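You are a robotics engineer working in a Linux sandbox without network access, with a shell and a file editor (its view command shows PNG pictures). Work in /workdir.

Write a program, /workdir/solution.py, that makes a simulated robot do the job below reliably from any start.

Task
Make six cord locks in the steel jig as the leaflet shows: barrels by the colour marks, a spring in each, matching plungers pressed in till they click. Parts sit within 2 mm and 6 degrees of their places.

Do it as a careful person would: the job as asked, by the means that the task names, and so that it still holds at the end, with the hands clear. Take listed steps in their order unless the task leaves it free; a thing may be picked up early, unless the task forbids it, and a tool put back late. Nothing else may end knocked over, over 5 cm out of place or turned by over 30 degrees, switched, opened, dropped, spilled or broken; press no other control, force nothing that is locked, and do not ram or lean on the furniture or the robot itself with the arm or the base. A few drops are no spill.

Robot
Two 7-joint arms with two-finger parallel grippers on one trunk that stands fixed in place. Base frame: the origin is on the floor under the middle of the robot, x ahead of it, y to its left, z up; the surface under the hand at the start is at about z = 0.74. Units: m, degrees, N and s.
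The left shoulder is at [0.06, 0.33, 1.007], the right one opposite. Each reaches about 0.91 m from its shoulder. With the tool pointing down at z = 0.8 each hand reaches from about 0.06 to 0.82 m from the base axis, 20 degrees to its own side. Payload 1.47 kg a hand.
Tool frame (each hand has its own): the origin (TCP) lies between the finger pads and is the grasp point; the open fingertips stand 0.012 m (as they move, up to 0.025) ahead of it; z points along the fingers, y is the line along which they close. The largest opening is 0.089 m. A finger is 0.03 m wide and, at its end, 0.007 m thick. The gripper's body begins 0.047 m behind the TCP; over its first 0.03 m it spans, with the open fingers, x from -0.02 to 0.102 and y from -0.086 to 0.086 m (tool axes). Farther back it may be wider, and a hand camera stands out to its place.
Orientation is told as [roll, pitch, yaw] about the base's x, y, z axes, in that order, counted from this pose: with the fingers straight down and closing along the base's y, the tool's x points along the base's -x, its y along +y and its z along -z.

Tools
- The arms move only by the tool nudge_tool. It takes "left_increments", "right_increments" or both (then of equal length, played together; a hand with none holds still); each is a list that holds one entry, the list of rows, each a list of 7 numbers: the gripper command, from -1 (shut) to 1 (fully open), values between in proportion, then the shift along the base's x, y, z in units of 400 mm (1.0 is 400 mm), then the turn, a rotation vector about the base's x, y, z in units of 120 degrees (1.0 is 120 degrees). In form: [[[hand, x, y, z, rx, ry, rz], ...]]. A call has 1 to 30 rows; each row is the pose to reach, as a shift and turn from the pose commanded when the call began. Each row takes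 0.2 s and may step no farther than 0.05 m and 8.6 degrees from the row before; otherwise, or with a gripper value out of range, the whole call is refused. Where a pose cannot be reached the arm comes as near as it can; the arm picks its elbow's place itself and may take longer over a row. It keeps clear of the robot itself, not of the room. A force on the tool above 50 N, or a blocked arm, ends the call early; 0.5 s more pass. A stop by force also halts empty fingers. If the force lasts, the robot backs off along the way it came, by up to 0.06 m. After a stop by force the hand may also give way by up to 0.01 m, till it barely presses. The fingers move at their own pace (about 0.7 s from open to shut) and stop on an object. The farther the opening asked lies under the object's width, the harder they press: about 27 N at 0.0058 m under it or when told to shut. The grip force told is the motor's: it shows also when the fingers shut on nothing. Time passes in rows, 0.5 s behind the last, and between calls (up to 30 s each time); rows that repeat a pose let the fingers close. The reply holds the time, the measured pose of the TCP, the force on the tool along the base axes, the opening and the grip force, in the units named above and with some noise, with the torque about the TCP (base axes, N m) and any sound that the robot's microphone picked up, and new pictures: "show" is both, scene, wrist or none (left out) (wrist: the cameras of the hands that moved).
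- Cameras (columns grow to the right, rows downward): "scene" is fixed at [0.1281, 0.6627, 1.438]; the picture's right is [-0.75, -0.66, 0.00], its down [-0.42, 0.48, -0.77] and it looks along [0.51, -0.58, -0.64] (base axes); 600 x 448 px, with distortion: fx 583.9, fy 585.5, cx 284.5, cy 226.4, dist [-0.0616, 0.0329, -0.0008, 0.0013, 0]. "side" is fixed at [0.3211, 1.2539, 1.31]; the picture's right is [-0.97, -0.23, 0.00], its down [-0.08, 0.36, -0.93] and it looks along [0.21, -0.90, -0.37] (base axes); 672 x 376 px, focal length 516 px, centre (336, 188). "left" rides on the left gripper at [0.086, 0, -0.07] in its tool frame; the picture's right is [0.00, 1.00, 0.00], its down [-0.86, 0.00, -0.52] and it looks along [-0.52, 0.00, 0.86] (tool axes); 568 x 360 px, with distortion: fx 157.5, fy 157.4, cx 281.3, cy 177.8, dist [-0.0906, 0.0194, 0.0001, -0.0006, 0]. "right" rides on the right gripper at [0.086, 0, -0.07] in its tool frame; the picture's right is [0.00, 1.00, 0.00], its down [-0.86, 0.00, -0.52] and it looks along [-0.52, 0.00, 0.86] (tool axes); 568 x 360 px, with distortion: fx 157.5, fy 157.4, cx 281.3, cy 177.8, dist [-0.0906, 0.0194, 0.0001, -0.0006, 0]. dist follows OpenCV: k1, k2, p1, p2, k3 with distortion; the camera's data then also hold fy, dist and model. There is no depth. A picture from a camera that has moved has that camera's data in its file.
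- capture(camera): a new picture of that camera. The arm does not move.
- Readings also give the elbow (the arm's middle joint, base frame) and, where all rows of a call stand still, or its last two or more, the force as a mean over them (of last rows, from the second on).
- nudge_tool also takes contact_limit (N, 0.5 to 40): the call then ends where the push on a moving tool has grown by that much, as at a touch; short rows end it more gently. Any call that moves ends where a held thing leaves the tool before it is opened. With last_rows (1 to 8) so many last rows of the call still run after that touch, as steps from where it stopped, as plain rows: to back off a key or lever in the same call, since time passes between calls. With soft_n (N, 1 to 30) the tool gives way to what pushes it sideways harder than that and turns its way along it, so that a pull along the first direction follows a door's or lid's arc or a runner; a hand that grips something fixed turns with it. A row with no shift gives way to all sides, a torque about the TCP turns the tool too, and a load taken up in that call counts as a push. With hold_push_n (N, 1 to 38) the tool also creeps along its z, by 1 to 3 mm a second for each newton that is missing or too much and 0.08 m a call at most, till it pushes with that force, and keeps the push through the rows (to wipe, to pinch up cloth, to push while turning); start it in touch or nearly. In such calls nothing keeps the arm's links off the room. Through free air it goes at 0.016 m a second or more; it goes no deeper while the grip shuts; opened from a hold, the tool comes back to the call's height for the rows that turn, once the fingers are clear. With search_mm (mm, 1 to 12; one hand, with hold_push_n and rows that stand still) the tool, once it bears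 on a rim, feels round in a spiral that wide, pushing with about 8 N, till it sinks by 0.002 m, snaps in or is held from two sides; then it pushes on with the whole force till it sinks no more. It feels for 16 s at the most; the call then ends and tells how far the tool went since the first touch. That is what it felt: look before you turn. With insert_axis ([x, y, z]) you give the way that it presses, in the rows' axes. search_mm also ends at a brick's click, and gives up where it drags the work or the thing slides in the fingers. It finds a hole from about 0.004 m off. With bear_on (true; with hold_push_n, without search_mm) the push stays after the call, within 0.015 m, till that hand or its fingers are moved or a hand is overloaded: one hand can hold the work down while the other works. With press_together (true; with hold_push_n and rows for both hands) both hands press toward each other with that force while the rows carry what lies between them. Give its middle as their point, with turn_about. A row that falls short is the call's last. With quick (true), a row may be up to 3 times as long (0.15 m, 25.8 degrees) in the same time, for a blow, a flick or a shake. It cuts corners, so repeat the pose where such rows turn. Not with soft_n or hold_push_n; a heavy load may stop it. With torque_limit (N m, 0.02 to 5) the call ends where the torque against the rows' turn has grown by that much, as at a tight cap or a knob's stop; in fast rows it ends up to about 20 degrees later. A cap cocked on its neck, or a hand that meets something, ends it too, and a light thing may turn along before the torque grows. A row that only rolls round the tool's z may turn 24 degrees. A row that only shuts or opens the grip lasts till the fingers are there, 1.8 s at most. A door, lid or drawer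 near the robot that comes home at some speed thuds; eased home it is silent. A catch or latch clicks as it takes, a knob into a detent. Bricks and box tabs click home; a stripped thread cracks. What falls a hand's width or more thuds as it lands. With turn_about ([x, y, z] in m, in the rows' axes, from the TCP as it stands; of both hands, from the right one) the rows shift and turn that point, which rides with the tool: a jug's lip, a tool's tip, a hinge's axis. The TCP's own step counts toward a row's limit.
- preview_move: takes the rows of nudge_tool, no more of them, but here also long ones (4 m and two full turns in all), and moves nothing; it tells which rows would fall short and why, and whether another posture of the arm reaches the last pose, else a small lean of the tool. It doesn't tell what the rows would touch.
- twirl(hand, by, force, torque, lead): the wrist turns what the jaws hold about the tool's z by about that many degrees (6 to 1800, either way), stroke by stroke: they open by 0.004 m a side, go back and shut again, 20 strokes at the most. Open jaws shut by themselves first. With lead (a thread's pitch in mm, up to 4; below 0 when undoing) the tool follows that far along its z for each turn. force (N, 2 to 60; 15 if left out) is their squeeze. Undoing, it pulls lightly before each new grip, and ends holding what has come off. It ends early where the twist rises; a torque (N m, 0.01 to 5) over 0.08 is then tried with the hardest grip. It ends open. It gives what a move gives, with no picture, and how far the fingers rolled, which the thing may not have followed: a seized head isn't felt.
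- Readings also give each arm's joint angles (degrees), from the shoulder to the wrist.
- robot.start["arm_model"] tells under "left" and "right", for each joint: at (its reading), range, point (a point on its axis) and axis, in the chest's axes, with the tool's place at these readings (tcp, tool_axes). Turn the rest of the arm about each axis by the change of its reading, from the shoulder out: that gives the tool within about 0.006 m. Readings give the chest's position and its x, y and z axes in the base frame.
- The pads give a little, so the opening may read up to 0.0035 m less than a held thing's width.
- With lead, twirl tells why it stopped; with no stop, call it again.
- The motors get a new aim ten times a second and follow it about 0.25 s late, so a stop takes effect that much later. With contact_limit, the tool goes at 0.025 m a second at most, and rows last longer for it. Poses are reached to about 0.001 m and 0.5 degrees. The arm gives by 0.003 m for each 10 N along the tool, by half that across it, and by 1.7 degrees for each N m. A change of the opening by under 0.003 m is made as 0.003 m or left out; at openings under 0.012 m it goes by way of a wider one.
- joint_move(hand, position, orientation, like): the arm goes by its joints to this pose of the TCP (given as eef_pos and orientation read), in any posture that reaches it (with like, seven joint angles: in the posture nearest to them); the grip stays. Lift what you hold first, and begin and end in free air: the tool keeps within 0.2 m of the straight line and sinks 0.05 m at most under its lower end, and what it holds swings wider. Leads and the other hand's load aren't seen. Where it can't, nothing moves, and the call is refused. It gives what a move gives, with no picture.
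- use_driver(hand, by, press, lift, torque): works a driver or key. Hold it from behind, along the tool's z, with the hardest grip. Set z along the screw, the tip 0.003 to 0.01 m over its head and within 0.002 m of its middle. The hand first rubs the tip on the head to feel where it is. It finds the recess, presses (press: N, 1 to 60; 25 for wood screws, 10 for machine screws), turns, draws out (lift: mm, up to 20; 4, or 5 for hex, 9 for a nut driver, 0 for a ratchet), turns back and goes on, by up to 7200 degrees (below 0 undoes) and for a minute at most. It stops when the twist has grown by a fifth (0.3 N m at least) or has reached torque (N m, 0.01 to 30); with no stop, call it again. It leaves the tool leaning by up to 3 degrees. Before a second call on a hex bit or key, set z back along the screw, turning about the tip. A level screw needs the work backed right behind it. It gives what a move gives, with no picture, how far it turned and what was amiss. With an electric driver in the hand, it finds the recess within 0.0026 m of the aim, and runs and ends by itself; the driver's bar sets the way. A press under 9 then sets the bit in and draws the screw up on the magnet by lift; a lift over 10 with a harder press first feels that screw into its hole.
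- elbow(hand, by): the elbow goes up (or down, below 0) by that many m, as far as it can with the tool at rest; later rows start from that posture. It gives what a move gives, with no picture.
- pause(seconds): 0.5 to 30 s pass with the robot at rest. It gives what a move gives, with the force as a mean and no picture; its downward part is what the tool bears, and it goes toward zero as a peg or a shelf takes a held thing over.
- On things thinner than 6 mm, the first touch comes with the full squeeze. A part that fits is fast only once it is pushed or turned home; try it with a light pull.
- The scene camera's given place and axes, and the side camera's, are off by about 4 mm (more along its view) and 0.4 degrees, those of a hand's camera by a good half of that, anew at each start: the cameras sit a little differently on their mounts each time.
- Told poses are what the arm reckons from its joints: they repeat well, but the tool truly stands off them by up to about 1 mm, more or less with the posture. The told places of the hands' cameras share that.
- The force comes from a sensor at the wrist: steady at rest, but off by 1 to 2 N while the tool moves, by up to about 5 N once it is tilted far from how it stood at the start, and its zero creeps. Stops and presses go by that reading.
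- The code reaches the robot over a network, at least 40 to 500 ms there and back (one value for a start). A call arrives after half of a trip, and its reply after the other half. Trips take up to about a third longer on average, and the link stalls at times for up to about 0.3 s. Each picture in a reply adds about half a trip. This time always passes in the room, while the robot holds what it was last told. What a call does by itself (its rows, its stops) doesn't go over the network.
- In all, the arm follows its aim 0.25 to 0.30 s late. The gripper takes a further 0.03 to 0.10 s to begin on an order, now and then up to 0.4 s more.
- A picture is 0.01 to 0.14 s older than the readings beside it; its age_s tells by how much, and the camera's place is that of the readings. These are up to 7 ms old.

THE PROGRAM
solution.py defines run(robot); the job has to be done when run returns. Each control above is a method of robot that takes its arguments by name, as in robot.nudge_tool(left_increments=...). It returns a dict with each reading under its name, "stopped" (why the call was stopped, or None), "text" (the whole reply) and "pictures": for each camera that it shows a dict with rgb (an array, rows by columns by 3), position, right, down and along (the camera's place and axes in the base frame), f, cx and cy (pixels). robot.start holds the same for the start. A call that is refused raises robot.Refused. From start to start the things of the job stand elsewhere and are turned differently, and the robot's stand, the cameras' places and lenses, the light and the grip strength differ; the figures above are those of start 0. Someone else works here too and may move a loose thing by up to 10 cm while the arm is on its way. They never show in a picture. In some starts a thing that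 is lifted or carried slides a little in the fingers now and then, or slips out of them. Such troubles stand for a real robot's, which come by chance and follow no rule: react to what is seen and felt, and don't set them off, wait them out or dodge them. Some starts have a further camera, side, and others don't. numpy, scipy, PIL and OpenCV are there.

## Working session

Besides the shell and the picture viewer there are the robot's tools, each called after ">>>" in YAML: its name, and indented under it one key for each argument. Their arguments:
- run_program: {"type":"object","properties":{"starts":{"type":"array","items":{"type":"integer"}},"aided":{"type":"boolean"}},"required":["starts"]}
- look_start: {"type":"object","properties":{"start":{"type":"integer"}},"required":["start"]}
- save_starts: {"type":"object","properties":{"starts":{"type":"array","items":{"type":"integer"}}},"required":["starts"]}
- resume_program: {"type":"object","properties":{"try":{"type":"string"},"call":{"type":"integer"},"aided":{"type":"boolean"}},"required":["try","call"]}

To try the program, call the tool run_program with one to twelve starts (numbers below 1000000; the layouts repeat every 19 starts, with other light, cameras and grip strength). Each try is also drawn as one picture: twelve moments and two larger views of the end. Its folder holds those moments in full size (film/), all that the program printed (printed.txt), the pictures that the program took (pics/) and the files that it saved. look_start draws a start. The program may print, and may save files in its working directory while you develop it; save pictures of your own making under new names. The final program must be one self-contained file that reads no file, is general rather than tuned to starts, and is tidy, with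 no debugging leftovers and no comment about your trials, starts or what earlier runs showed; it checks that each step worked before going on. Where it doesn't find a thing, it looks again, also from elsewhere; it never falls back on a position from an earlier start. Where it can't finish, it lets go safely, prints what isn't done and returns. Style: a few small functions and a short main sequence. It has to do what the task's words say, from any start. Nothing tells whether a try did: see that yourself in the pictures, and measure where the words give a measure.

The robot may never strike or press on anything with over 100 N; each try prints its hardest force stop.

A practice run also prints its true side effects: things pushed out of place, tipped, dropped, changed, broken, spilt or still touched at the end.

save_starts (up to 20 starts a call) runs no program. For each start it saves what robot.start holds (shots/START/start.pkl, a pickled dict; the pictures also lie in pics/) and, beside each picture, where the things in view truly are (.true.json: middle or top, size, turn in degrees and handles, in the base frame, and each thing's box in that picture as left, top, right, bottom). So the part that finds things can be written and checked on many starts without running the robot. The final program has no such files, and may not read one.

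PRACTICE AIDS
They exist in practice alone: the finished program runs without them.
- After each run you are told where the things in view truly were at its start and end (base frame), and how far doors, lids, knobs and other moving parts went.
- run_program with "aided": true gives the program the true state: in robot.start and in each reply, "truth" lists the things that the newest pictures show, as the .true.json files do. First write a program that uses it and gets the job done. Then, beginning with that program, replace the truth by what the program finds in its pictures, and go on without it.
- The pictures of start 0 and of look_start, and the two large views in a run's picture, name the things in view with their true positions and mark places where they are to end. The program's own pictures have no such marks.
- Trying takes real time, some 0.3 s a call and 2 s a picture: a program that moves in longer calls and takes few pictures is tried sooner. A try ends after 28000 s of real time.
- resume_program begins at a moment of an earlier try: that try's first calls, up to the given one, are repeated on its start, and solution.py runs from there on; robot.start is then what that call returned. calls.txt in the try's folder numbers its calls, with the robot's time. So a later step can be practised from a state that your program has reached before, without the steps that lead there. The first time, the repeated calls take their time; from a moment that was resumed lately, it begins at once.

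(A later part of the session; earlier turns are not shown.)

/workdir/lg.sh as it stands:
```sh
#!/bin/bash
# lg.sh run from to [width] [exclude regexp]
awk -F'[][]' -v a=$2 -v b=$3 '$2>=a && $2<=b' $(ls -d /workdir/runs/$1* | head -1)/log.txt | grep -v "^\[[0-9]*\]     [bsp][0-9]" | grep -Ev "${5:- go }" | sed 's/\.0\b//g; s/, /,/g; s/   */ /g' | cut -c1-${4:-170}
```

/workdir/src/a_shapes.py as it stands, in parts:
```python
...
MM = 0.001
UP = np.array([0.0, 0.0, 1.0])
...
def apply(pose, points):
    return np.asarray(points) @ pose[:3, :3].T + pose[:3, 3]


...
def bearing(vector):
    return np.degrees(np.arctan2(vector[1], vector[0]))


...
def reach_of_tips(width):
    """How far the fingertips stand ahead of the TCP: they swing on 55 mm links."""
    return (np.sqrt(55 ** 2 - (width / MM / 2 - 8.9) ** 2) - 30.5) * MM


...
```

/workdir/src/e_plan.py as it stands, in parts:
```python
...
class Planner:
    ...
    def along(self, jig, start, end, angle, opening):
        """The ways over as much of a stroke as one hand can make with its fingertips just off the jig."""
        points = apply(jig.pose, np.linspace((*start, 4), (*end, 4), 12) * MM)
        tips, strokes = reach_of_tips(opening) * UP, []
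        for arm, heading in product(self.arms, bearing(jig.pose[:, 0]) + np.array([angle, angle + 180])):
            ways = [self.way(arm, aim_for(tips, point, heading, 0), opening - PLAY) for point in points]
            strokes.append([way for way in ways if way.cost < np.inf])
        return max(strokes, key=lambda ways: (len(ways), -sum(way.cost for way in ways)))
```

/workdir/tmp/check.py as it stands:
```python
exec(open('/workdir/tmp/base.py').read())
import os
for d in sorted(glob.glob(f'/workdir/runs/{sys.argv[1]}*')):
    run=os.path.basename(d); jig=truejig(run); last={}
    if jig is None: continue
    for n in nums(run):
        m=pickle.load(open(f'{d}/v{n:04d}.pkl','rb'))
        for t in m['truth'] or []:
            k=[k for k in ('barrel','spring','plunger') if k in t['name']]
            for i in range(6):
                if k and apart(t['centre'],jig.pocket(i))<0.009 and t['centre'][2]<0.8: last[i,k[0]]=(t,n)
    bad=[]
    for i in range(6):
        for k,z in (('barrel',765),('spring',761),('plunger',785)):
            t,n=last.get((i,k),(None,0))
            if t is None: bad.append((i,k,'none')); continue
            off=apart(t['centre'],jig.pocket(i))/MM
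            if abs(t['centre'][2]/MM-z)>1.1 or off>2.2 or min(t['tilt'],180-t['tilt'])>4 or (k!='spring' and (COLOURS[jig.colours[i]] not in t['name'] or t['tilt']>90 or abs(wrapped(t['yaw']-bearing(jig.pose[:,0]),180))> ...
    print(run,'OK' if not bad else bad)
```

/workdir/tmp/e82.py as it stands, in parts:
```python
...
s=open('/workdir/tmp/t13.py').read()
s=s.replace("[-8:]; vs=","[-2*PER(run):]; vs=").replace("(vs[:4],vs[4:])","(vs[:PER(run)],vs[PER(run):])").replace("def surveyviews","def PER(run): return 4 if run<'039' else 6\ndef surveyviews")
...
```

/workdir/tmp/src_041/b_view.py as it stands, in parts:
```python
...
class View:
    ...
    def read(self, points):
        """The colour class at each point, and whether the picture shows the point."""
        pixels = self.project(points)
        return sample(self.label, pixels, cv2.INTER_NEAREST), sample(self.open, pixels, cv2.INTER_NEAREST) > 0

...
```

```bash
cd /workdir; sed -i "1d" tmp/u2.py; sed -i 's/Pool(4)/Pool(2)/' tmp/u2.py; time python3 tmp/u2.py | paste - - -
```

```text
2	(0.66, -0.1, 0) [2.3 5.1 2.3 2.8]	(0.66, -0.1, 30) [2.3 4.1 2.3 2.8]
(0.66, -0.1, 150) [1.9 2.1 2.  2.6]	(0.66, 0.0, 0) [3.3 5.8 3.2 3.9]	(0.66, 0.0, 30) [3.  2.5 3.1 3.3]
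(0.66, 0.0, 150) [3.4 2.8 3.4 3.3]	(0.66, 0.1, 0) [2.  4.7 2.  2.7]	(0.66, 0.1, 30) [1.6 1.8 1.6 2.6]
(0.66, 0.1, 150) [2.  4.3 2.  2.8]	(0.66, 0.2, 0) [1.3 4.2 1.4 2.4]	(0.66, 0.2, 30) [0.9 1.2 1.  1.7]
(0.66, 0.2, 150) [1.3 3.  1.3 2.3]	(0.66, 0.3, 0) [1.  3.2 1.  1.9]	(0.66, 0.3, 30) [0.8 1.1 0.8 1.6]
(0.66, 0.3, 150) [1.  1.4 1.  1.7]	(0.66, 0.38, 0) [1.  3.2 1.  2. ]	(0.66, 0.38, 30) [1.  1.5 1.  1.7]
(0.66, 0.38, 150) [0.8 1.1 0.8 1.6]	(0.7, -0.1, 0) [3.4 6.6 3.4 3.9]	(0.7, -0.1, 30) [3.3 5.8 3.3 3.7]
(0.7, -0.1, 150) [3.3 3.5 3.3 3.8]	(0.7, 0.0, 0) [4.9 7.5 4.7 5.1]	(0.7, 0.0, 30) [4.8 4.  4.8 4.6]
(0.7, 0.0, 150) [4.9 4.2 4.9 4.6]	(0.7, 0.1, 0) [3.2 6.3 3.2 3.7]	(0.7, 0.1, 30) [3.  3.2 3.  3.8]
(0.7, 0.1, 150) [3.2 5.9 3.2 3.7]	(0.7, 0.2, 0) [2.3 6.  2.3 3.2]	(0.7, 0.2, 30) [2.1 3.  2.1 2.9]
(0.7, 0.2, 150) [2.2 5.3 2.2 3.1]	(0.7, 0.3, 0) [2.  5.8 2.  2.7]	(0.7, 0.3, 30) [2.  3.4 2.1 2.8]
(0.7, 0.3, 150) [2.1 3.9 2.1 2.8]	(0.7, 0.38, 0) [2.  5.7 2.  2.8]	(0.7, 0.38, 30) [2.  4.4 2.  2.7]
(0.7, 0.38, 150) [2.  3.2 2.1 2.8]	(0.73, -0.1, 0) [4.5 7.9 4.5 4.8]	(0.73, -0.1, 30) [4.4 7.2 4.4 4.7]
(0.73, -0.1, 150) [4.4 4.7 4.4 4.8]	(0.73, 0.0, 0) [6.6 8.8 5.9 6.2]	(0.73, 0.0, 30) [7.1 5.5 7.  5.9]
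(0.73, 0.0, 150) [7.1 5.6 7.  5.9]	(0.73, 0.1, 0) [4.2 7.6 4.2 4.7]	(0.73, 0.1, 30) [4.2 4.6 4.2 4.8]
(0.73, 0.1, 150) [4.3 7.4 4.2 4.7]	(0.73, 0.2, 0) [3.2 7.  3.2 3.8]	(0.73, 0.2, 30) [3.2 4.5 3.2 3.8]
(0.73, 0.2, 150) [3.2 6.5 3.2 3.8]	(0.73, 0.3, 0) [3.1 6.9 3.1 3.7]	(0.73, 0.3, 30) [2.8 5.  2.8 3.7]
(0.73, 0.3, 150) [2.9 5.3 2.9 3.7]	(0.73, 0.38, 0) [3.1 6.8 3.1 3.7]	(0.73, 0.38, 30) [2.9 5.5 2.9 3.7]
(0.73, 0.38, 150) [2.8 4.9 2.8 3.7]		
real	5m16.128s
user	9m56.984s
sys	0m0.641s
```

```bash
cd /workdir; cat tmp/ed.py; python3 - <<'EOF'
p='/workdir/src/e_plan.py'; s=open(p).read()
old='''        """The ways over as much of a stroke as one hand can make with its fingertips just off the jig."""
        points = apply(jig.pose, np.linspace((*start, 4), (*end, 4), 12) * MM)
        tips, strokes = reach_of_tips(opening) * UP, []
        for arm, heading in product(self.arms, bearing(jig.pose[:, 0]) + np.array([angle, angle + 180])):
'''
new='''        """The ways over as much of a stroke as one hand can make just off the jig, mirrored to end near the robot."""
        sense = 1 if jig.pose[0, 0] < 0 else -1
        points = apply(jig.pose, np.linspace((*start, 4), (*end, 4), 12) * (sense * MM, MM, MM))
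        tips, strokes = reach_of_tips(opening) * UP, []
        for arm, heading in product(self.arms, bearing(jig.pose[:, 0]) + sense * angle + np.array([0, 180])):
'''
assert old in s; open(p,'w').write(s.replace(old,new))
EOF
./build.sh
```

```text
def sub(f,a,b,n=1):
    f='/workdir/src/'+f+('' if f.endswith('.py') else '.py'); s=open(f).read(); assert s.count(a)>=1,(f,a); open(f,'w').write(s.replace(a,b) if n==0 else s.replace(a,b,n))
def between(f,a,b,new):
    f='/workdir/src/'+f+('' if f.endswith('.py') else '.py'); s=open(f).read(); i=s.index(a); j=s.index(b,i) if b else len(s); open(f,'w').write(s[:i]+new+s[j:])
1575 solution.py
```

>>> run_program:
  starts: [200,201,202,203,204,205,206,207,208,209,210,211]
  aided: true

```text
start 200: the program ran to its end; ended at 1092 s after 630 calls; force stops 0; side effects: none; picture: runs/044_start200/film.png
truly, at the start (base frame, m): steel lock jig middle [0.665, 0.196, 0.75], turned -6.0 degrees; red flat barrel middle [0.506, 0.284, 0.755], turned 179.0 degrees; large lock spring middle [0.668, 0.125, 0.749], turned 135.0 degrees; blue flat barrel middle [0.661, 0.542, 0.755], turned 75.0 degrees; large lock spring middle [0.509, 0.117, 0.749], turned 55.0 degrees; yellow flat barrel middle [0.625, 0.417, 0.755], turned 178.0 degrees; large lock spring middle [0.618, -0.04, 0.756], turned 10.0 degrees; blue flat barrel middle [0.802, 0.384, 0.755], turned -62.0 degrees; large lock spring middle [0.618, -0.071, 0.756], turned 60.0 degrees; yellow flat barrel middle [0.705, 0.352, 0.755], turned -76.0 degrees; large lock spring middle [0.469, -0.016, 0.749], turned 170.0 degrees; red flat barrel middle [0.535, 0.33, 0.755], turned 36.0 degrees; large lock spring middle [0.543, -0.12, 0.749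], turned 55.0 degrees; red flat plunger middle [0.852, 0.039, 0.748], turned -123.0 degrees; blue flat plunger middle [0.662, 0.091, 0.748], turned -5.0 degrees; yellow flat plunger middle [0.799, -0.125, 0.748], turned -114.0 degrees
truly, at the end (base frame, m): steel lock jig middle [0.665, 0.196, 0.75], turned -6.0 degrees; red flat barrel middle [0.557, 0.213, 0.765], turned 174.0 degrees; large lock spring middle [0.776, 0.19, 0.761], turned 151.0 degrees; blue flat barrel middle [0.688, 0.199, 0.765], turned -6.0 degrees; large lock spring middle [0.557, 0.214, 0.761], turned -23.0 degrees; yellow flat barrel middle [0.732, 0.195, 0.765], turned 174.0 degrees; large lock spring middle [0.6, 0.208, 0.761], turned -81.0 degrees; blue flat barrel middle [0.6, 0.208, 0.765], turned -6.0 degrees; large lock spring middle [0.644, 0.204, 0.761], turned -3.0 degrees; yellow flat barrel middle [0.644, 0.204, 0.765], turned -6.0 degrees; large lock spring middle [0.688, 0.2, 0.761], turned 133.0 degrees; red flat barrel middle [0.775, 0.19, 0.765], turned -6.0 degrees; large lock spring middle [0.731, 0.194, 0.761], turned 19.0 degrees; red flat plunger middle [0.775, 0.19, 0.785], turned 174.0 degrees; blue flat plunger middle [0.688, 0.199, 0.785], turned -6.0 degrees; yellow flat plunger middle [0.732, 0.195, 0.785], turned -6.0 degrees
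[125] Trouble: the barrel isn't where it seemed to be
[166] Trouble: the move was stopped: stopped in row 10 (left hand): the held thing left the tool; the commanded pose is now t
[630] 6 of 6 cord locks are made.
[630] calls 630 real s 1033 moves 708 pics 108

start 201: the program ran to its end; ended at 855 s after 493 calls; force stops 0; side effects: none; picture: runs/044_start201/film.png
truly, at the start (base frame, m): steel lock jig middle [0.551, 0.088, 0.75], turned 173.0 degrees; red flat barrel middle [0.53, 0.271, 0.755], turned 109.0 degrees; large lock spring middle [0.467, -0.006, 0.749], turned -111.0 degrees; blue flat barrel middle [0.487, 0.326, 0.755], turned 168.0 degrees; large lock spring middle [0.353, 0.022, 0.749], turned 69.0 degrees; yellow flat barrel middle [0.556, 0.442, 0.755], turned -101.0 degrees; large lock spring middle [0.565, -0.144, 0.756], turned 25.0 degrees; blue flat barrel middle [0.699, 0.302, 0.755], turned 23.0 degrees; large lock spring middle [0.395, -0.071, 0.749], turned 28.0 degrees; yellow flat barrel middle [0.674, 0.43, 0.755], turned 118.0 degrees; large lock spring middle [0.401, -0.128, 0.749], turned 155.0 degrees; red flat barrel middle [0.447, 0.269, 0.755], turned 45.0 degrees; large lock spring middle [0.484, -0.242, 0.749], turned 176.0 degrees; red flat plunger middle [0.666, -0.134, 0.761], turned -75.0 degrees; blue flat plunger middle [0.606, -0.089, 0.761], turned -75.0 degrees; yellow flat plunger middle [0.681, -0.19, 0.761], turned -75.0 degrees
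truly, at the end (base frame, m): steel lock jig middle [0.551, 0.088, 0.75], turned 173.0 degrees; red flat barrel middle [0.66, 0.067, 0.765], turned 172.0 degrees; large lock spring middle [0.66, 0.067, 0.761], turned -173.0 degrees; blue flat barrel middle [0.615, 0.073, 0.765], turned 173.0 degrees; large lock spring middle [0.615, 0.073, 0.761], turned 8.0 degrees; yellow flat barrel middle [0.572, 0.079, 0.765], turned 172.0 degrees; blue flat barrel middle [0.529, 0.085, 0.765], turned -7.0 degrees; large lock spring middle [0.573, 0.079, 0.761], turned 66.0 degrees; yellow flat barrel middle [0.485, 0.091, 0.765], turned 173.0 degrees; red flat barrel middle [0.441, 0.096, 0.765], turned -8.0 degrees; red flat plunger middle [0.66, 0.067, 0.785], turned 172.0 degrees; blue flat plunger middle [0.615, 0.073, 0.785], turned -8.0 degrees; yellow flat plunger middle [0.485, 0.091, 0.785], turned -7.0 degrees; blue flat plunger middle [0.529, 0.085, 0.785], turned -8.0 degrees; yellow flat plunger middle [0.572, 0.079, 0.785], turned 173.0 degrees; red flat plunger middle [0.441, 0.096, 0.785], turned -8.0 degrees
[245] Trouble: the spring isn't where it seemed to be
[493] 6 of 6 cord locks are made.
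[493] calls 493 real s 846 moves 569 pics 90

start 202: the program ran to its end; ended at 1046 s after 605 calls; force stops 0; side effects: none; picture: runs/044_start202/film.png
truly, at the start (base frame, m): steel lock jig middle [0.568, 0.248, 0.75], turned 67.0 degrees; red flat barrel middle [0.465, 0.433, 0.755], turned 174.0 degrees; large lock spring middle [0.407, 0.096, 0.749], turned -143.0 degrees; blue flat barrel middle [0.656, 0.419, 0.755], turned 84.0 degrees; large lock spring middle [0.461, 0.075, 0.749], turned -90.0 degrees; yellow flat barrel middle [0.397, 0.455, 0.755], turned 16.0 degrees; large lock spring middle [0.518, -0.039, 0.756], turned 10.0 degrees; blue flat barrel middle [0.713, 0.371, 0.755], turned 170.0 degrees; large lock spring middle [0.518, -0.07, 0.756], turned 60.0 degrees; yellow flat barrel middle [0.699, 0.537, 0.755], turned 153.0 degrees; large lock spring middle [0.518, -0.101, 0.756], turned 110.0 degrees; red flat barrel middle [0.712, 0.441, 0.755], turned -11.0 degrees; large lock spring middle [0.474, -0.102, 0.745], turned 105.0 degrees; red flat plunger middle [0.757, -0.067, 0.748], turned 13.0 degrees; blue flat plunger middle [0.572, 0.003, 0.761], turned -90.0 degrees; yellow flat plunger middle [0.715, -0.045, 0.748], turned -83.0 degrees
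truly, at the end (base frame, m): steel lock jig middle [0.568, 0.248, 0.75], turned 67.0 degrees; red flat barrel middle [0.521, 0.149, 0.765], turned -113.0 degrees; blue flat barrel middle [0.571, 0.271, 0.765], turned 67.0 degrees; large lock spring middle [0.521, 0.149, 0.761], turned -85.0 degrees; yellow flat barrel middle [0.555, 0.23, 0.765], turned 67.0 degrees; blue flat barrel middle [0.538, 0.19, 0.765], turned 67.0 degrees; yellow flat barrel middle [0.588, 0.311, 0.765], turned -113.0 degrees; red flat barrel middle [0.605, 0.352, 0.765], turned -113.0 degrees; red flat plunger middle [0.605, 0.352, 0.785], turned 68.0 degrees; blue flat plunger middle [0.538, 0.19, 0.785], turned -112.0 degrees; yellow flat plunger middle [0.588, 0.311, 0.785], turned 67.0 degrees; blue flat plunger middle [0.571, 0.271, 0.785], turned 67.0 degrees; yellow flat plunger middle [0.555, 0.23, 0.785], turned 67.0 degrees; red flat plunger middle [0.521, 0.149, 0.785], turned -112.0 degrees; orange back stop middle [0.495, -0.445, 0.746], turned -10.0 degrees; silver stripper plate middle [0.53, -0.318, 0.758], turned -87.0 degrees
[343] Trouble: the move was stopped: stopped in row 4 (left hand): the held thing left the tool; the commanded pose is now th
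[605] 6 of 6 cord locks are made.
[605] calls 605 real s 1008 moves 701 pics 97

start 203: the program ran to its end; ended at 849 s after 483 calls; force stops 0; side effects: none; picture: runs/044_start203/film.png
truly, at the start (base frame, m): steel lock jig middle [0.621, 0.223, 0.75], turned -25.0 degrees; red flat barrel middle [0.591, 0.41, 0.755], turned -48.0 degrees; large lock spring middle [0.512, 0.1, 0.749], turned 86.0 degrees; blue flat barrel middle [0.532, 0.613, 0.755], turned -79.0 degrees; large lock spring middle [0.48, 0.102, 0.749], turned 37.0 degrees; yellow flat barrel middle [0.558, 0.489, 0.755], turned -22.0 degrees; large lock spring middle [0.498, 0.03, 0.749], turned 166.0 degrees; blue flat barrel middle [0.732, 0.452, 0.755], turned -165.0 degrees; large lock spring middle [0.533, -0.083, 0.749], turned 93.0 degrees; yellow flat barrel middle [0.747, 0.527, 0.755], turned -35.0 degrees; large lock spring middle [0.603, -0.123, 0.749], turned -31.0 degrees; red flat barrel middle [0.637, 0.491, 0.755], turned 147.0 degrees; large lock spring middle [0.524, -0.169, 0.749], turned -174.0 degrees; red flat plunger middle [0.718, -0.005, 0.761], turned -90.0 degrees; blue flat plunger middle [0.643, 0.113, 0.748], turned -126.0 degrees; yellow flat plunger middle [0.822, -0.058, 0.748], turned 98.0 degrees
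truly, at the end (base frame, m): steel lock jig middle [0.621, 0.223, 0.75], turned -25.0 degrees; red flat barrel middle [0.524, 0.276, 0.765], turned -26.0 degrees; large lock spring middle [0.525, 0.276, 0.761], turned 168.0 degrees; blue flat barrel middle [0.644, 0.219, 0.765], turned 155.0 degrees; large lock spring middle [0.564, 0.257, 0.761], turned 154.0 degrees; yellow flat barrel middle [0.604, 0.238, 0.765], turned -25.0 degrees; blue flat barrel middle [0.564, 0.257, 0.765], turned 154.0 degrees; yellow flat barrel middle [0.683, 0.201, 0.765], turned -25.0 degrees; red flat barrel middle [0.723, 0.182, 0.765], turned 155.0 degrees; red flat plunger middle [0.723, 0.182, 0.785], turned -24.0 degrees; blue flat plunger middle [0.644, 0.219, 0.785], turned 154.0 degrees; yellow flat plunger middle [0.683, 0.201, 0.785], turned -26.0 degrees; blue flat plunger middle [0.564, 0.257, 0.785], turned -26.0 degrees; yellow flat plunger middle [0.604, 0.238, 0.785], turned -26.0 degrees; red flat plunger middle [0.524, 0.276, 0.785], turned -26.0 degrees; orange back stop middle [0.595, -0.395, 0.746], turned -10.0 degrees
[483] 6 of 6 cord locks are made.
[483] calls 483 real s 818 moves 572 pics 85

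start 204: the program ran to its end; ended at 1062 s after 602 calls; force stops 0; side effects: none; picture: runs/044_start204/film.png
truly, at the start (base frame, m): steel lock jig middle [0.587, 0.178, 0.75], turned 112.0 degrees; red flat barrel middle [0.364, 0.349, 0.755], turned -80.0 degrees; blue flat barrel middle [0.525, 0.518, 0.755], turned 177.0 degrees; large lock spring middle [0.343, -0.013, 0.749], turned 102.0 degrees; yellow flat barrel middle [0.51, 0.466, 0.755], turned 170.0 degrees; large lock spring middle [0.518, -0.089, 0.756], turned 10.0 degrees; blue flat barrel middle [0.651, 0.372, 0.755], turned 149.0 degrees; yellow flat barrel middle [0.583, 0.48, 0.755], turned 115.0 degrees; red flat barrel middle [0.57, 0.412, 0.755], turned -118.0 degrees; large lock spring middle [0.393, -0.241, 0.749], turned -126.0 degrees; red flat plunger middle [0.723, -0.18, 0.748], turned 180.0 degrees; blue flat plunger middle [0.572, -0.047, 0.761], turned -90.0 degrees; yellow flat plunger middle [0.602, -0.229, 0.748], turned -177.0 degrees; blue flat plunger middle [0.687, -0.246, 0.748], turned -150.0 degrees; yellow flat plunger middle [0.572, -0.105, 0.761], turned -90.0 degrees; red flat plunger middle [0.618, -0.047, 0.761], turned -90.0 degrees
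truly, at the end (base frame, m): steel lock jig middle [0.586, 0.178, 0.75], turned 112.0 degrees; red flat barrel middle [0.539, 0.277, 0.765], turned -68.0 degrees; blue flat barrel middle [0.573, 0.196, 0.765], turned 112.0 degrees; yellow flat barrel middle [0.589, 0.155, 0.765], turned 112.0 degrees; blue flat barrel middle [0.606, 0.114, 0.765], turned 112.0 degrees; yellow flat barrel middle [0.556, 0.236, 0.765], turned 113.0 degrees; red flat barrel middle [0.622, 0.074, 0.765], turned 112.0 degrees; red flat plunger middle [0.539, 0.277, 0.785], turned -68.0 degrees; blue flat plunger middle [0.606, 0.114, 0.785], turned -68.0 degrees; yellow flat plunger middle [0.556, 0.236, 0.785], turned -67.0 degrees; blue flat plunger middle [0.573, 0.196, 0.785], turned 112.0 degrees; yellow flat plunger middle [0.589, 0.155, 0.785], turned -68.0 degrees; red flat plunger middle [0.622, 0.074, 0.785], turned -68.0 degrees; orange back stop middle [0.495, -0.495, 0.746], turned -10.0 degrees; silver stripper plate middle [0.53, -0.368, 0.758], turned -87.0 degrees; purple pack middle [0.513, 0.62, 0.75], turned 1.0 degrees
[115] Trouble: the move was stopped: stopped in row 4 (left hand): the held thing left the tool; the commanded pose is now th
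[447] Trouble: the plunger isn't where it seemed to be
[513] Trouble: the move was stopped: stopped in row 15 (right hand): the held thing left the tool; the commanded pose is now 
[602] 6 of 6 cord locks are made.
[602] calls 602 real s 1020 moves 683 pics 113

start 205: the program ran to its end; ended at 2227 s after 1106 calls; force stops 0; side effects: none; picture: runs/044_start205/film.png
truly, at the start (base frame, m): steel lock jig middle [0.481, 0.124, 0.75], turned 154.0 degrees; red flat barrel middle [0.44, 0.399, 0.755], turned -140.0 degrees; large lock spring middle [0.396, 0.001, 0.749], turned -14.0 degrees; blue flat barrel middle [0.508, 0.503, 0.755], turned 51.0 degrees; large lock spring middle [0.446, 0.001, 0.749], turned 70.0 degrees; yellow flat barrel middle [0.334, 0.339, 0.755], turned -8.0 degrees; large lock spring middle [0.379, -0.034, 0.749], turned 154.0 degrees; blue flat barrel middle [0.494, 0.338, 0.755], turned -128.0 degrees; large lock spring middle [0.518, -0.12, 0.756], turned 60.0 degrees; yellow flat barrel middle [0.745, 0.442, 0.755], turned -137.0 degrees; large lock spring middle [0.34, -0.104, 0.749], turned -72.0 degrees; red flat barrel middle [0.614, 0.335, 0.755], turned -67.0 degrees; large lock spring middle [0.518, -0.182, 0.756], turned 160.0 degrees; red flat plunger middle [0.656, -0.127, 0.748], turned 174.0 degrees; blue flat plunger middle [0.535, 0.016, 0.748], turned 143.0 degrees; yellow flat plunger middle [0.618, -0.163, 0.761], turned -90.0 degrees
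truly, at the end (base frame, m): steel lock jig middle [0.481, 0.124, 0.75], turned 154.0 degrees; red flat barrel middle [0.38, 0.167, 0.765], turned 154.0 degrees; large lock spring middle [0.536, 0.089, 0.761], turned -72.0 degrees; blue flat barrel middle [0.459, 0.128, 0.765], turned -26.0 degrees; yellow flat barrel middle [0.498, 0.109, 0.765], turned -26.0 degrees; large lock spring middle [0.498, 0.109, 0.761], turned -71.0 degrees; blue flat barrel middle [0.537, 0.089, 0.765], turned 154.0 degrees; yellow flat barrel middle [0.419, 0.148, 0.765], turned 156.0 degrees; large lock spring middle [0.38, 0.168, 0.761], turned 166.0 degrees; red flat barrel middle [0.577, 0.071, 0.765], turned -26.0 degrees; red flat plunger middle [0.38, 0.167, 0.785], turned -27.0 degrees; blue flat plunger middle [0.459, 0.128, 0.785], turned -26.0 degrees; yellow flat plunger middle [0.419, 0.148, 0.785], turned -27.0 degrees; blue flat plunger middle [0.537, 0.089, 0.785], turned 154.0 degrees; yellow flat plunger middle [0.498, 0.109, 0.785], turned -26.0 degrees; red flat plunger middle [0.577, 0.071, 0.785], turned -26.0 degrees
[205] Trouble: the spring has jammed in pocket 3
[399] Trouble: the spring has jammed in pocket 5
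[569] Trouble: the fingers shut to 0.0 mm on the spring
[641] Trouble: no spring is in sight that a hand can take
[701] Trouble: no spring is in sight that a hand can take
[761] Trouble: no spring is in sight that a hand can take
[1106] 6 of 6 cord locks are made.
[1106] calls 1106 real s 1834 moves 1273 pics 184

start 206: the program ran to its end; ended at 753 s after 443 calls; force stops 0; side effects: none; picture: runs/044_start206/film.png
truly, at the start (base frame, m): steel lock jig middle [0.629, 0.088, 0.75], turned 120.0 degrees; red flat barrel middle [0.455, 0.181, 0.755], turned 39.0 degrees; large lock spring middle [0.6, -0.089, 0.749], turned 169.0 degrees; blue flat barrel middle [0.597, 0.34, 0.755], turned -155.0 degrees; large lock spring middle [0.415, 0.049, 0.749], turned -64.0 degrees; yellow flat barrel middle [0.504, 0.25, 0.755], turned -97.0 degrees; large lock spring middle [0.545, -0.224, 0.749], turned 138.0 degrees; blue flat barrel middle [0.778, 0.331, 0.755], turned 169.0 degrees; large lock spring middle [0.419, -0.193, 0.749], turned 18.0 degrees; yellow flat barrel middle [0.612, 0.255, 0.755], turned 180.0 degrees; large lock spring middle [0.565, -0.322, 0.749], turned -52.0 degrees; red flat barrel middle [0.56, 0.281, 0.755], turned 103.0 degrees; large lock spring middle [0.648, -0.303, 0.749], turned 38.0 degrees; red flat plunger middle [0.748, -0.176, 0.761], turned -91.0 degrees; blue flat plunger middle [0.703, -0.118, 0.761], turned -91.0 degrees; yellow flat plunger middle [0.747, -0.234, 0.761], turned -91.0 degrees
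truly, at the end (base frame, m): steel lock jig middle [0.629, 0.088, 0.75], turned 120.0 degrees; red flat barrel middle [0.678, -0.01, 0.765], turned -60.0 degrees; large lock spring middle [0.679, -0.01, 0.761], turned 165.0 degrees; blue flat barrel middle [0.657, 0.028, 0.765], turned 120.0 degrees; large lock spring middle [0.657, 0.029, 0.761], turned 25.0 degrees; yellow flat barrel middle [0.591, 0.142, 0.765], turned -60.0 degrees; blue flat barrel middle [0.612, 0.104, 0.765], turned 120.0 degrees; large lock spring middle [0.612, 0.104, 0.761], turned 44.0 degrees; yellow flat barrel middle [0.635, 0.066, 0.765], turned 120.0 degrees; red flat barrel middle [0.568, 0.181, 0.765], turned 120.0 degrees; red flat plunger middle [0.568, 0.181, 0.785], turned -60.0 degrees; blue flat plunger middle [0.657, 0.028, 0.785], turned -61.0 degrees; yellow flat plunger middle [0.591, 0.142, 0.785], turned -61.0 degrees; blue flat plunger middle [0.612, 0.104, 0.785], turned -60.0 degrees; yellow flat plunger middle [0.635, 0.066, 0.785], turned -60.0 degrees; red flat plunger middle [0.678, -0.01, 0.785], turned -60.0 degrees
[443] 6 of 6 cord locks are made.
[443] calls 443 real s 742 moves 509 pics 82

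start 207: the program ran to its end; ended at 1284 s after 738 calls; force stops 0; side effects: none; picture: runs/044_start207/film.png
truly, at the start (base frame, m): steel lock jig middle [0.624, 0.048, 0.75], turned 34.0 degrees; red flat barrel middle [0.527, 0.21, 0.755], turned 93.0 degrees; large lock spring middle [0.453, -0.019, 0.749], turned -149.0 degrees; blue flat barrel middle [0.685, 0.408, 0.755], turned -80.0 degrees; large lock spring middle [0.605, -0.077, 0.749], turned 156.0 degrees; yellow flat barrel middle [0.622, 0.413, 0.755], turned 47.0 degrees; large lock spring middle [0.568, -0.189, 0.756], turned 10.0 degrees; blue flat barrel middle [0.741, 0.229, 0.755], turned 120.0 degrees; large lock spring middle [0.45, -0.082, 0.749], turned 165.0 degrees; yellow flat barrel middle [0.684, 0.234, 0.755], turned 93.0 degrees; large lock spring middle [0.568, -0.251, 0.756], turned 110.0 degrees; red flat barrel middle [0.572, 0.363, 0.755], turned 20.0 degrees; large lock spring middle [0.541, -0.319, 0.745], turned 174.0 degrees; red flat plunger middle [0.707, -0.23, 0.748], turned 9.0 degrees; blue flat plunger middle [0.622, -0.147, 0.761], turned -90.0 degrees; yellow flat plunger middle [0.662, -0.351, 0.748], turned -147.0 degrees
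truly, at the end (base frame, m): steel lock jig middle [0.624, 0.048, 0.75], turned 34.0 degrees; red flat barrel middle [0.529, -0.007, 0.765], turned 34.0 degrees; large lock spring middle [0.529, -0.007, 0.761], turned -163.0 degrees; blue flat barrel middle [0.639, 0.066, 0.765], turned -147.0 degrees; large lock spring middle [0.676, 0.089, 0.761], turned 122.0 degrees; yellow flat barrel middle [0.676, 0.09, 0.765], turned 34.0 degrees; blue flat barrel middle [0.566, 0.016, 0.765], turned -146.0 degrees; large lock spring middle [0.565, 0.016, 0.761], turned 150.0 degrees; yellow flat barrel middle [0.603, 0.041, 0.765], turned 34.0 degrees; red flat barrel middle [0.713, 0.114, 0.765], turned 34.0 degrees; red flat plunger middle [0.713, 0.114, 0.785], turned 34.0 degrees; blue flat plunger middle [0.566, 0.016, 0.785], turned -146.0 degrees; yellow flat plunger middle [0.676, 0.09, 0.785], turned 34.0 degrees; blue flat plunger middle [0.639, 0.066, 0.785], turned -147.0 degrees; yellow flat plunger middle [0.603, 0.041, 0.785], turned -146.0 degrees; red flat plunger middle [0.529, -0.007, 0.785], turned 34.0 degrees
[241] Trouble: the move was stopped: stopped in row 7 (left hand): the held thing left the tool; the commanded pose is now th
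[354] Trouble: the plunger stops 5.6 mm short of its seat
[428] Trouble: the plunger stops 6.5 mm short of its seat
[503] Trouble: the plunger stops 7.5 mm short of its seat
[738] 6 of 6 cord locks are made.
[738] calls 738 real s 1212 moves 818 pics 130

start 208: the program ran to its end; ended at 967 s after 523 calls; force stops 0; side effects: none; picture: runs/044_start208/film.png
truly, at the start (base frame, m): steel lock jig middle [0.602, 0.312, 0.75], turned 163.0 degrees; red flat barrel middle [0.583, 0.443, 0.755], turned 14.0 degrees; large lock spring middle [0.554, 0.152, 0.756], turned -91.0 degrees; blue flat barrel middle [0.722, 0.482, 0.755], turned -117.0 degrees; large lock spring middle [0.554, 0.121, 0.756], turned -41.0 degrees; yellow flat barrel middle [0.545, 0.528, 0.755], turned -81.0 degrees; large lock spring middle [0.553, 0.09, 0.756], turned 9.0 degrees; blue flat barrel middle [0.676, 0.473, 0.755], turned -159.0 degrees; large lock spring middle [0.552, 0.059, 0.756], turned 59.0 degrees; yellow flat barrel middle [0.628, 0.632, 0.755], turned -30.0 degrees; large lock spring middle [0.552, 0.028, 0.756], turned 109.0 degrees; red flat barrel middle [0.503, 0.466, 0.755], turned 63.0 degrees; large lock spring middle [0.409, -0.045, 0.749], turned -10.0 degrees; red flat plunger middle [0.834, 0.043, 0.748], turned -63.0 degrees; blue flat plunger middle [0.608, 0.131, 0.761], turned -91.0 degrees; yellow flat plunger middle [0.804, -0.081, 0.748], turned -121.0 degrees
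truly, at the end (base frame, m): steel lock jig middle [0.602, 0.312, 0.75], turned 163.0 degrees; red flat barrel middle [0.706, 0.275, 0.765], turned -17.0 degrees; blue flat barrel middle [0.579, 0.312, 0.765], turned 163.0 degrees; yellow flat barrel middle [0.621, 0.301, 0.765], turned 163.0 degrees; blue flat barrel middle [0.664, 0.287, 0.765], turned 163.0 degrees; yellow flat barrel middle [0.538, 0.326, 0.765], turned -17.0 degrees; red flat barrel middle [0.495, 0.338, 0.765], turned -17.0 degrees; red flat plunger middle [0.495, 0.338, 0.785], turned -17.0 degrees; blue flat plunger middle [0.664, 0.287, 0.785], turned -17.0 degrees; yellow flat plunger middle [0.538, 0.326, 0.785], turned -17.0 degrees; blue flat plunger middle [0.579, 0.312, 0.785], turned 163.0 degrees; yellow flat plunger middle [0.621, 0.301, 0.785], turned -17.0 degrees; red flat plunger middle [0.706, 0.275, 0.785], turned -17.0 degrees; orange back stop middle [0.545, -0.395, 0.746], turned -10.0 degrees; press tool base middle [0.615, -0.538, 0.801], turned -90.0 degrees; silver stripper plate middle [0.58, -0.268, 0.758], turned -87.0 degrees
[523] 6 of 6 cord locks are made.
[523] calls 523 real s 905 moves 647 pics 94

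start 209: the program ran to its end; ended at 843 s after 496 calls; force stops 0; side effects: none; picture: runs/044_start209/film.png
truly, at the start (base frame, m): steel lock jig middle [0.699, 0.16, 0.75], turned 102.0 degrees; red flat barrel middle [0.619, 0.361, 0.755], turned -143.0 degrees; large lock spring middle [0.525, 0.015, 0.749], turned -101.0 degrees; blue flat barrel middle [0.703, 0.478, 0.755], turned -97.0 degrees; yellow flat barrel middle [0.593, 0.429, 0.755], turned -163.0 degrees; blue flat barrel middle [0.689, 0.335, 0.755], turned -23.0 degrees; yellow flat barrel middle [0.684, 0.431, 0.755], turned -71.0 degrees; large lock spring middle [0.626, -0.236, 0.749], turned -40.0 degrees; red flat barrel middle [0.573, 0.275, 0.755], turned 110.0 degrees; large lock spring middle [0.538, -0.115, 0.749], turned -96.0 degrees; red flat plunger middle [0.721, -0.111, 0.761], turned -91.0 degrees; blue flat plunger middle [0.676, -0.053, 0.761], turned -91.0 degrees; yellow flat plunger middle [0.882, -0.132, 0.748], turned -152.0 degrees; blue flat plunger middle [0.675, -0.169, 0.761], turned -91.0 degrees; yellow flat plunger middle [0.675, -0.111, 0.761], turned -91.0 degrees; red flat plunger middle [0.722, -0.053, 0.761], turned -91.0 degrees
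truly, at the end (base frame, m): steel lock jig middle [0.699, 0.16, 0.75], turned 102.0 degrees; red flat barrel middle [0.671, 0.267, 0.765], turned -78.0 degrees; blue flat barrel middle [0.689, 0.18, 0.765], turned 102.0 degrees; yellow flat barrel middle [0.68, 0.223, 0.765], turned 102.0 degrees; blue flat barrel middle [0.707, 0.094, 0.765], turned -78.0 degrees; yellow flat barrel middle [0.698, 0.137, 0.765], turned -78.0 degrees; large lock spring middle [0.68, 0.223, 0.761], turned 21.0 degrees; red flat barrel middle [0.715, 0.051, 0.765], turned 102.0 degrees; red flat plunger middle [0.671, 0.267, 0.785], turned -79.0 degrees; blue flat plunger middle [0.707, 0.094, 0.785], turned -78.0 degrees; yellow flat plunger middle [0.68, 0.223, 0.785], turned -79.0 degrees; blue flat plunger middle [0.689, 0.18, 0.785], turned -78.0 degrees; yellow flat plunger middle [0.698, 0.137, 0.785], turned -78.0 degrees; red flat plunger middle [0.715, 0.051, 0.785], turned -79.0 degrees; orange back stop middle [0.595, -0.495, 0.746], turned -10.0 degrees; silver stripper plate middle [0.63, -0.368, 0.758], turned -87.0 degrees
[407] Trouble: the move was stopped: stopped in row 10 (left hand): the held thing left the tool; the commanded pose is now t
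[496] 6 of 6 cord locks are made.
[496] calls 496 real s 832 moves 571 pics 90

start 210: the program ran to its end; ended at 1008 s after 574 calls; force stops 0; side effects: none; picture: runs/044_start210/film.png
truly, at the start (base frame, m): steel lock jig middle [0.626, 0.221, 0.75], turned 36.0 degrees; red flat barrel middle [0.618, 0.455, 0.755], turned -110.0 degrees; large lock spring middle [0.574, 0.032, 0.756], turned -91.0 degrees; blue flat barrel middle [0.573, 0.455, 0.755], turned 150.0 degrees; large lock spring middle [0.574, 0.001, 0.756], turned -41.0 degrees; yellow flat barrel middle [0.396, 0.381, 0.755], turned -86.0 degrees; blue flat barrel middle [0.687, 0.442, 0.755], turned -75.0 degrees; large lock spring middle [0.43, -0.082, 0.749], turned 97.0 degrees; yellow flat barrel middle [0.806, 0.455, 0.755], turned 173.0 degrees; large lock spring middle [0.573, -0.092, 0.756], turned 109.0 degrees; red flat barrel middle [0.577, 0.393, 0.755], turned 71.0 degrees; large lock spring middle [0.505, -0.191, 0.749], turned 143.0 degrees; red flat plunger middle [0.673, -0.047, 0.761], turned -91.0 degrees; blue flat plunger middle [0.628, 0.012, 0.761], turned -91.0 degrees; yellow flat plunger middle [0.798, -0.182, 0.748], turned -9.0 degrees; blue flat plunger middle [0.642, -0.219, 0.748], turned 125.0 degrees
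truly, at the end (base frame, m): steel lock jig middle [0.626, 0.221, 0.75], turned 36.0 degrees; red flat barrel middle [0.712, 0.291, 0.765], turned -144.0 degrees; large lock spring middle [0.533, 0.162, 0.761], turned -130.0 degrees; blue flat barrel middle [0.641, 0.239, 0.765], turned -144.0 degrees; yellow flat barrel middle [0.605, 0.213, 0.765], turned -144.0 degrees; blue flat barrel middle [0.57, 0.187, 0.765], turned -144.0 degrees; large lock spring middle [0.677, 0.264, 0.761], turned 61.0 degrees; yellow flat barrel middle [0.677, 0.265, 0.765], turned -145.0 degrees; large lock spring middle [0.64, 0.239, 0.761], turned 105.0 degrees; red flat barrel middle [0.533, 0.162, 0.765], turned 36.0 degrees; large lock spring middle [0.712, 0.291, 0.761], turned 152.0 degrees; red flat plunger middle [0.533, 0.162, 0.785], turned -144.0 degrees; blue flat plunger middle [0.57, 0.187, 0.785], turned -144.0 degrees; yellow flat plunger middle [0.677, 0.265, 0.785], turned 36.0 degrees; blue flat plunger middle [0.641, 0.239, 0.785], turned 35.0 degrees; yellow flat plunger middle [0.605, 0.213, 0.785], turned 36.0 degrees
[423] Trouble: the plunger isn't to be seen in pocket 5
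[511] Trouble: the barrel leans in pocket 5
[574] 6 of 6 cord locks are made.
[574] calls 574 real s 938 moves 657 pics 104

start 211: the program ran to its end; ended at 825 s after 476 calls; force stops 0; side effects: none; picture: runs/044_start211/film.png
truly, at the start (base frame, m): steel lock jig middle [0.606, 0.165, 0.75], turned 151.0 degrees; red flat barrel middle [0.623, 0.347, 0.755], turned -141.0 degrees; large lock spring middle [0.686, -0.03, 0.749], turned -179.0 degrees; blue flat barrel middle [0.567, 0.376, 0.755], turned -91.0 degrees; large lock spring middle [0.473, 0.008, 0.749], turned -175.0 degrees; yellow flat barrel middle [0.503, 0.399, 0.755], turned 119.0 degrees; large lock spring middle [0.463, -0.127, 0.749], turned 93.0 degrees; blue flat barrel middle [0.683, 0.305, 0.755], turned -24.0 degrees; large lock spring middle [0.37, -0.079, 0.749], turned -72.0 degrees; yellow flat barrel middle [0.708, 0.465, 0.755], turned 129.0 degrees; large lock spring middle [0.401, -0.14, 0.749], turned -7.0 degrees; red flat barrel middle [0.572, 0.318, 0.755], turned -97.0 degrees; large lock spring middle [0.385, -0.252, 0.749], turned 36.0 degrees; red flat plunger middle [0.668, -0.155, 0.761], turned -90.0 degrees; blue flat plunger middle [0.622, -0.097, 0.761], turned -90.0 degrees; yellow flat plunger middle [0.727, -0.311, 0.748], turned 180.0 degrees
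truly, at the end (base frame, m): steel lock jig middle [0.606, 0.165, 0.75], turned 151.0 degrees; red flat barrel middle [0.507, 0.213, 0.765], turned 152.0 degrees; blue flat barrel middle [0.584, 0.17, 0.765], turned -29.0 degrees; large lock spring middle [0.7, 0.107, 0.761], turned -85.0 degrees; yellow flat barrel middle [0.623, 0.149, 0.765], turned 151.0 degrees; large lock spring middle [0.661, 0.128, 0.761], turned -169.0 degrees; blue flat barrel middle [0.662, 0.128, 0.765], turned -29.0 degrees; yellow flat barrel middle [0.546, 0.192, 0.765], turned 151.0 degrees; red flat barrel middle [0.7, 0.107, 0.765], turned -29.0 degrees; large lock spring middle [0.546, 0.192, 0.761], turned 178.0 degrees; red flat plunger middle [0.507, 0.213, 0.785], turned -29.0 degrees; blue flat plunger middle [0.662, 0.128, 0.785], turned -29.0 degrees; yellow flat plunger middle [0.546, 0.192, 0.785], turned -29.0 degrees; blue flat plunger middle [0.584, 0.17, 0.785], turned -28.0 degrees; yellow flat plunger middle [0.623, 0.149, 0.785], turned -29.0 degrees; red flat plunger middle [0.7, 0.107, 0.785], turned -28.0 degrees
[476] 6 of 6 cord locks are made.
[476] calls 476 real s 784 moves 551 pics 88
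```

```bash
cd /workdir; python3 tmp/check.py 044; ./lg.sh 044_start205 190 270 170 " go |straighten" | head -60
```

```text
044_start200 [(0, 'plunger', 'none'), (1, 'plunger', 'none'), (2, 'plunger', 'none')]
044_start201 [(2, 'plunger', 'none'), (3, 'plunger', 'none'), (5, 'plunger', 'none')]
044_start202 [(0, 'plunger', 'none'), (2, 'plunger', 'none'), (3, 'plunger', 'none')]
044_start203 [(0, 'plunger', 'none'), (1, 'plunger', 'none'), (2, 'plunger', 'none')]
044_start204 OK
044_start205 [(0, 'plunger', 'none'), (1, 'plunger', 'none'), (2, 'plunger', 'none')]
044_start206 [(0, 'plunger', 'none'), (2, 'plunger', 'none'), (3, 'plunger', 'none')]
044_start207 [(0, 'plunger', 'none'), (2, 'plunger', 'none'), (3, 'plunger', 'none')]
044_start208 [(0, 'plunger', 'none'), (2, 'plunger', 'none'), (3, 'plunger', 'none')]
044_start209 OK
044_start210 [(2, 'plunger', 'none'), (5, 'plunger', 'none')]
044_start211 [(0, 'plunger', 'none'), (2, 'plunger', 'none'), (3, 'plunger', 'none')]
[190] lower f=12 short=0 [379.5,-33.9,802.9,45,-0] F [-0.1,-0.8,0.2] w 18.9
[191] seen spring7@[378.5,-33.9,749] up=[0,0,1] yaw=0 q=0.75 TRUE larg spring d=[0.5,-0.1,0] yaw=154 tilt=0
[193] lower f=4 short=0 [378.5,-33.9,772.9,45,1] F [0,-0.7,0.6] w 18.9
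[197] in hand TRUE larg spring d=[0.2,0,-0.4] yaw=171 tilt=1 w 9.7
[197] inspect 2 -> 1 
[199] in hand TRUE larg spring d=[0.3,0.7,1.1] yaw=172 tilt=1 w 9.7
[200] line_up [-0.6,0.3,0]
[201] lower f=4 short=0 [496.2,108.9,805.4,64,0] F [-0.1,-0.7,0.3] w 9.7
[205] Trouble: the spring has jammed in pocket 3
[233] survey jig [480.6,124.6,760] 153.9 [2,4,3,4,3,2] board 1 progress [2,2,0,1,1,1] {'barrel': 1,'spring': 4,'plunger': 6} mounts [[-0.2,1,1.2],[-1.2,1.1,4.2]]
[233] MISSED larg spring[499,108,769]t28 PHANTOM plunger4[572.3,-162.6]q0.91 PHANTOM plunger3[572,-103.9]q0.90 PHANTOM plunger2[664.3,-49.3]q0.87 PHANTOM spring7[768.7,74
[233] CHOOSE barrel3@[496.6,108.3,765] up=[0,0,1] yaw=154 q=1.00 left [495.1,109.1,791.7,-26,30] cost 8.9 pocket None
[237] lower f=12 short=0 [495.1,109.1,821.7,-26,30] F [0.6,0.6,0.1] w 27.3
[238] seen barrel3@[497.6,109.5,765.1] up=[-0,0,1] yaw=152 q=0.80 TRUE yell barrel d=[0.4,-0.5,-0.1] yaw=-26 tilt=0
[240] lower f=4 short=0 [496.2,110.2,791.8,-28,30] F [0.8,0.6,-0.2] w 27.3
[244] lower f=4 short=0.3 [442.6,-60,773.3,0,-30] F [0,0.9,2.1] w 18.1
[246] CHOOSE barrel3@[419.7,-60.2,758.7] up=[0.87,0,0.5] yaw=-180 q=0.80 right [413.6,-60.2,770.7,0,0] cost 11.2 pocket None
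[252] lower f=12 short=0 [413.6,-60.2,800.7,0,-0] F [-0.1,-1,0.4] w 27.5
[253] seen barrel3@[429.6,-60.7,752.7] up=[1,-0.06,-0] yaw=-176 q=0.93 TRUE yell barrel d=[0.4,-0.3,0.3] yaw=114 tilt=90
[253] CHOOSE barrel3@[429.6,-60.7,752.7] up=[1,-0.06,-0] yaw=-176 q=0.93 left [411.3,-59.7,769,-3,60] cost 6.9 pocket None
[259] lower f=12 short=0 [411.3,-59.7,799,-4,60] F [0.6,0.5,0] w 27.3
[260] seen barrel3@[429.5,-60.5,752.8] up=[1,-0.05,0] yaw=-2 q=0.93 TRUE yell barrel d=[0.5,-0.5,0.2] yaw=114 tilt=90
[262] lower f=4 short=0 [411.2,-59.5,769,-2,60] F [0.6,0.7,-0.1] w 27.3
```

```bash
cd /workdir; ./lg.sh 044_start207 335 360 170 "straighten" | head -60; ./lg.sh 044_start207 410 430 170 "straighten"
```

```text
[335] go l [664.6,186.5,842,-56,0] J [-6,40,26,86,-19,59,-32]
[336] inspect 5 -> 2 TRUE larg spring d=[0.8,-0.9,0] yaw=16 tilt=180
[336] CHOOSE plunger4@[622.3,-146,760.8] up=[-0,-0,1] yaw=89 q=0.87 right [622.3,-146,785.8,89,0] cost 0.7 pocket 1
[337] go l [380,470,960,0,0] J [-36,-24,11,141,5,62,-28]
[339] go r [620.6,-232,842,89,0] J [-3,28,15,102,-9,51,-73]
[341] go r [622.3,-146,842.1,89,0] J [5,32,16,96,-10,54,-64]
[342] lower f=12 short=0 [622.3,-146,815.8,89,0] F [-0.4,0.8,0.6] w 26.9
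[343] seen plunger4@[623.1,-149.2,760.7] up=[0,-0,1] yaw=90 q=0.91 TRUE blueplunger d=[-1.1,2.2,0.3] yaw=-90 tilt=0
[344] go r [623.1,-149.2,815.8,90,0] J [4,34,16,97,-11,50,-65]
[345] lower f=4 short=0 [623.1,-149.2,785.7,90,0] F [-0.4,0.7,0.4] w 26.9
[348] go r [493.8,-29.9,856,34,-0] J [23,19,13,112,-6,50,5]
[349] in hand TRUE blueplunger d=[1.9,1,-0.2] yaw=-146 tilt=1 w 17.9
[349] inspect 1 -> 2 
[350] go r [566.1,15.9,833.2,33,0] J [26,36,11,90,-8,54,6]
[351] in hand TRUE blueplunger d=[1.6,1.2,0.4] yaw=-147 tilt=1 w 17.9
[352] go r [566.2,15.9,831.2,34,0] J [25,36,12,90,-8,55,5]
[352] line_up [0,-0,0]
[353] lower f=4 short=8.6 [566.2,15.9,816.8,34,0] F [-0.7,0.3,1.2] stop w 17.9
[354] lower f=4 short=8.6 [566.2,15.9,816.8,34,0] F [-0.9,0.6,1.5] stop w 17.9
[354] Trouble: the plunger stops 5.6 mm short of its seat
[356] go r [400.1,-19.9,809.3,45,-0] J [25,13,17,130,-6,38,2]
[357] lower f=4 short=0 [400.1,-19.9,778.2,45,-0] F [-0.7,0.7,1.3] w 17.9
[410] CHOOSE plunger3@[622.7,-204.6,760.8] up=[-0,-0,1] yaw=90 q=0.88 right [622.7,-204.6,785.8,90,0] cost 1 pocket 2
[411] go l [380,470,960,0,0] J [14,-28,-34,140,-17,64,-9]
[413] go r [622.3,-290.6,842,90,-0] J [-6,26,11,104,-6,51,-82]
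[415] go r [622.7,-204.6,842,90,-0] J [1,29,13,100,-8,52,-72]
[416] lower f=12 short=0 [622.7,-204.6,815.8,90,-0] F [-0.4,1,0.7] w 27.2
[417] seen plunger3@[623.5,-206.8,760.8] up=[0,-0,1] yaw=90 q=0.88 TRUE red plunger d=[83.5,-23.2,-12.8] yaw=9 tilt=79
[418] go r [623.5,-206.8,815.8,90,-0] J [1,31,13,101,-9,48,-72]
[419] lower f=4 short=0 [623.5,-206.8,785.8,90,-0] F [-0.5,0.8,0.7] w 27.2
[422] go r [577.9,-40.7,856,74,0] J [17,30,14,95,-9,55,-39]
[423] in hand TRUE blueplunger d=[-11.3,57.8,-46.2] yaw=-146 tilt=0 w 17.9
[423] inspect 2 -> 2 
[424] go r [604.3,39.4,833.1,34,-0] J [29,45,7,74,-6,61,4]
[425] in hand TRUE blueplunger d=[-38,-21.9,-22.9] yaw=-146 tilt=0 w 17.9
[426] go r [604.4,39.1,831.1,34,-0] J [29,45,7,74,-6,61,4]
[426] line_up [0.2,-0.2,-0]
[427] lower f=4 short=9.4 [604.4,39.1,817.5,34,-0] F [-0.8,0.9,1.1] stop w 17.9
[428] lower f=4 short=9.5 [604.4,39.1,817.6,34,-0] F [-0.9,1,1.2] stop w 17.9
[428] Trouble: the plunger stops 6.5 mm short of its seat
[430] go r [400.1,-39.9,809.1,45,-0] J [28,11,12,133,-4,37,-1]
```

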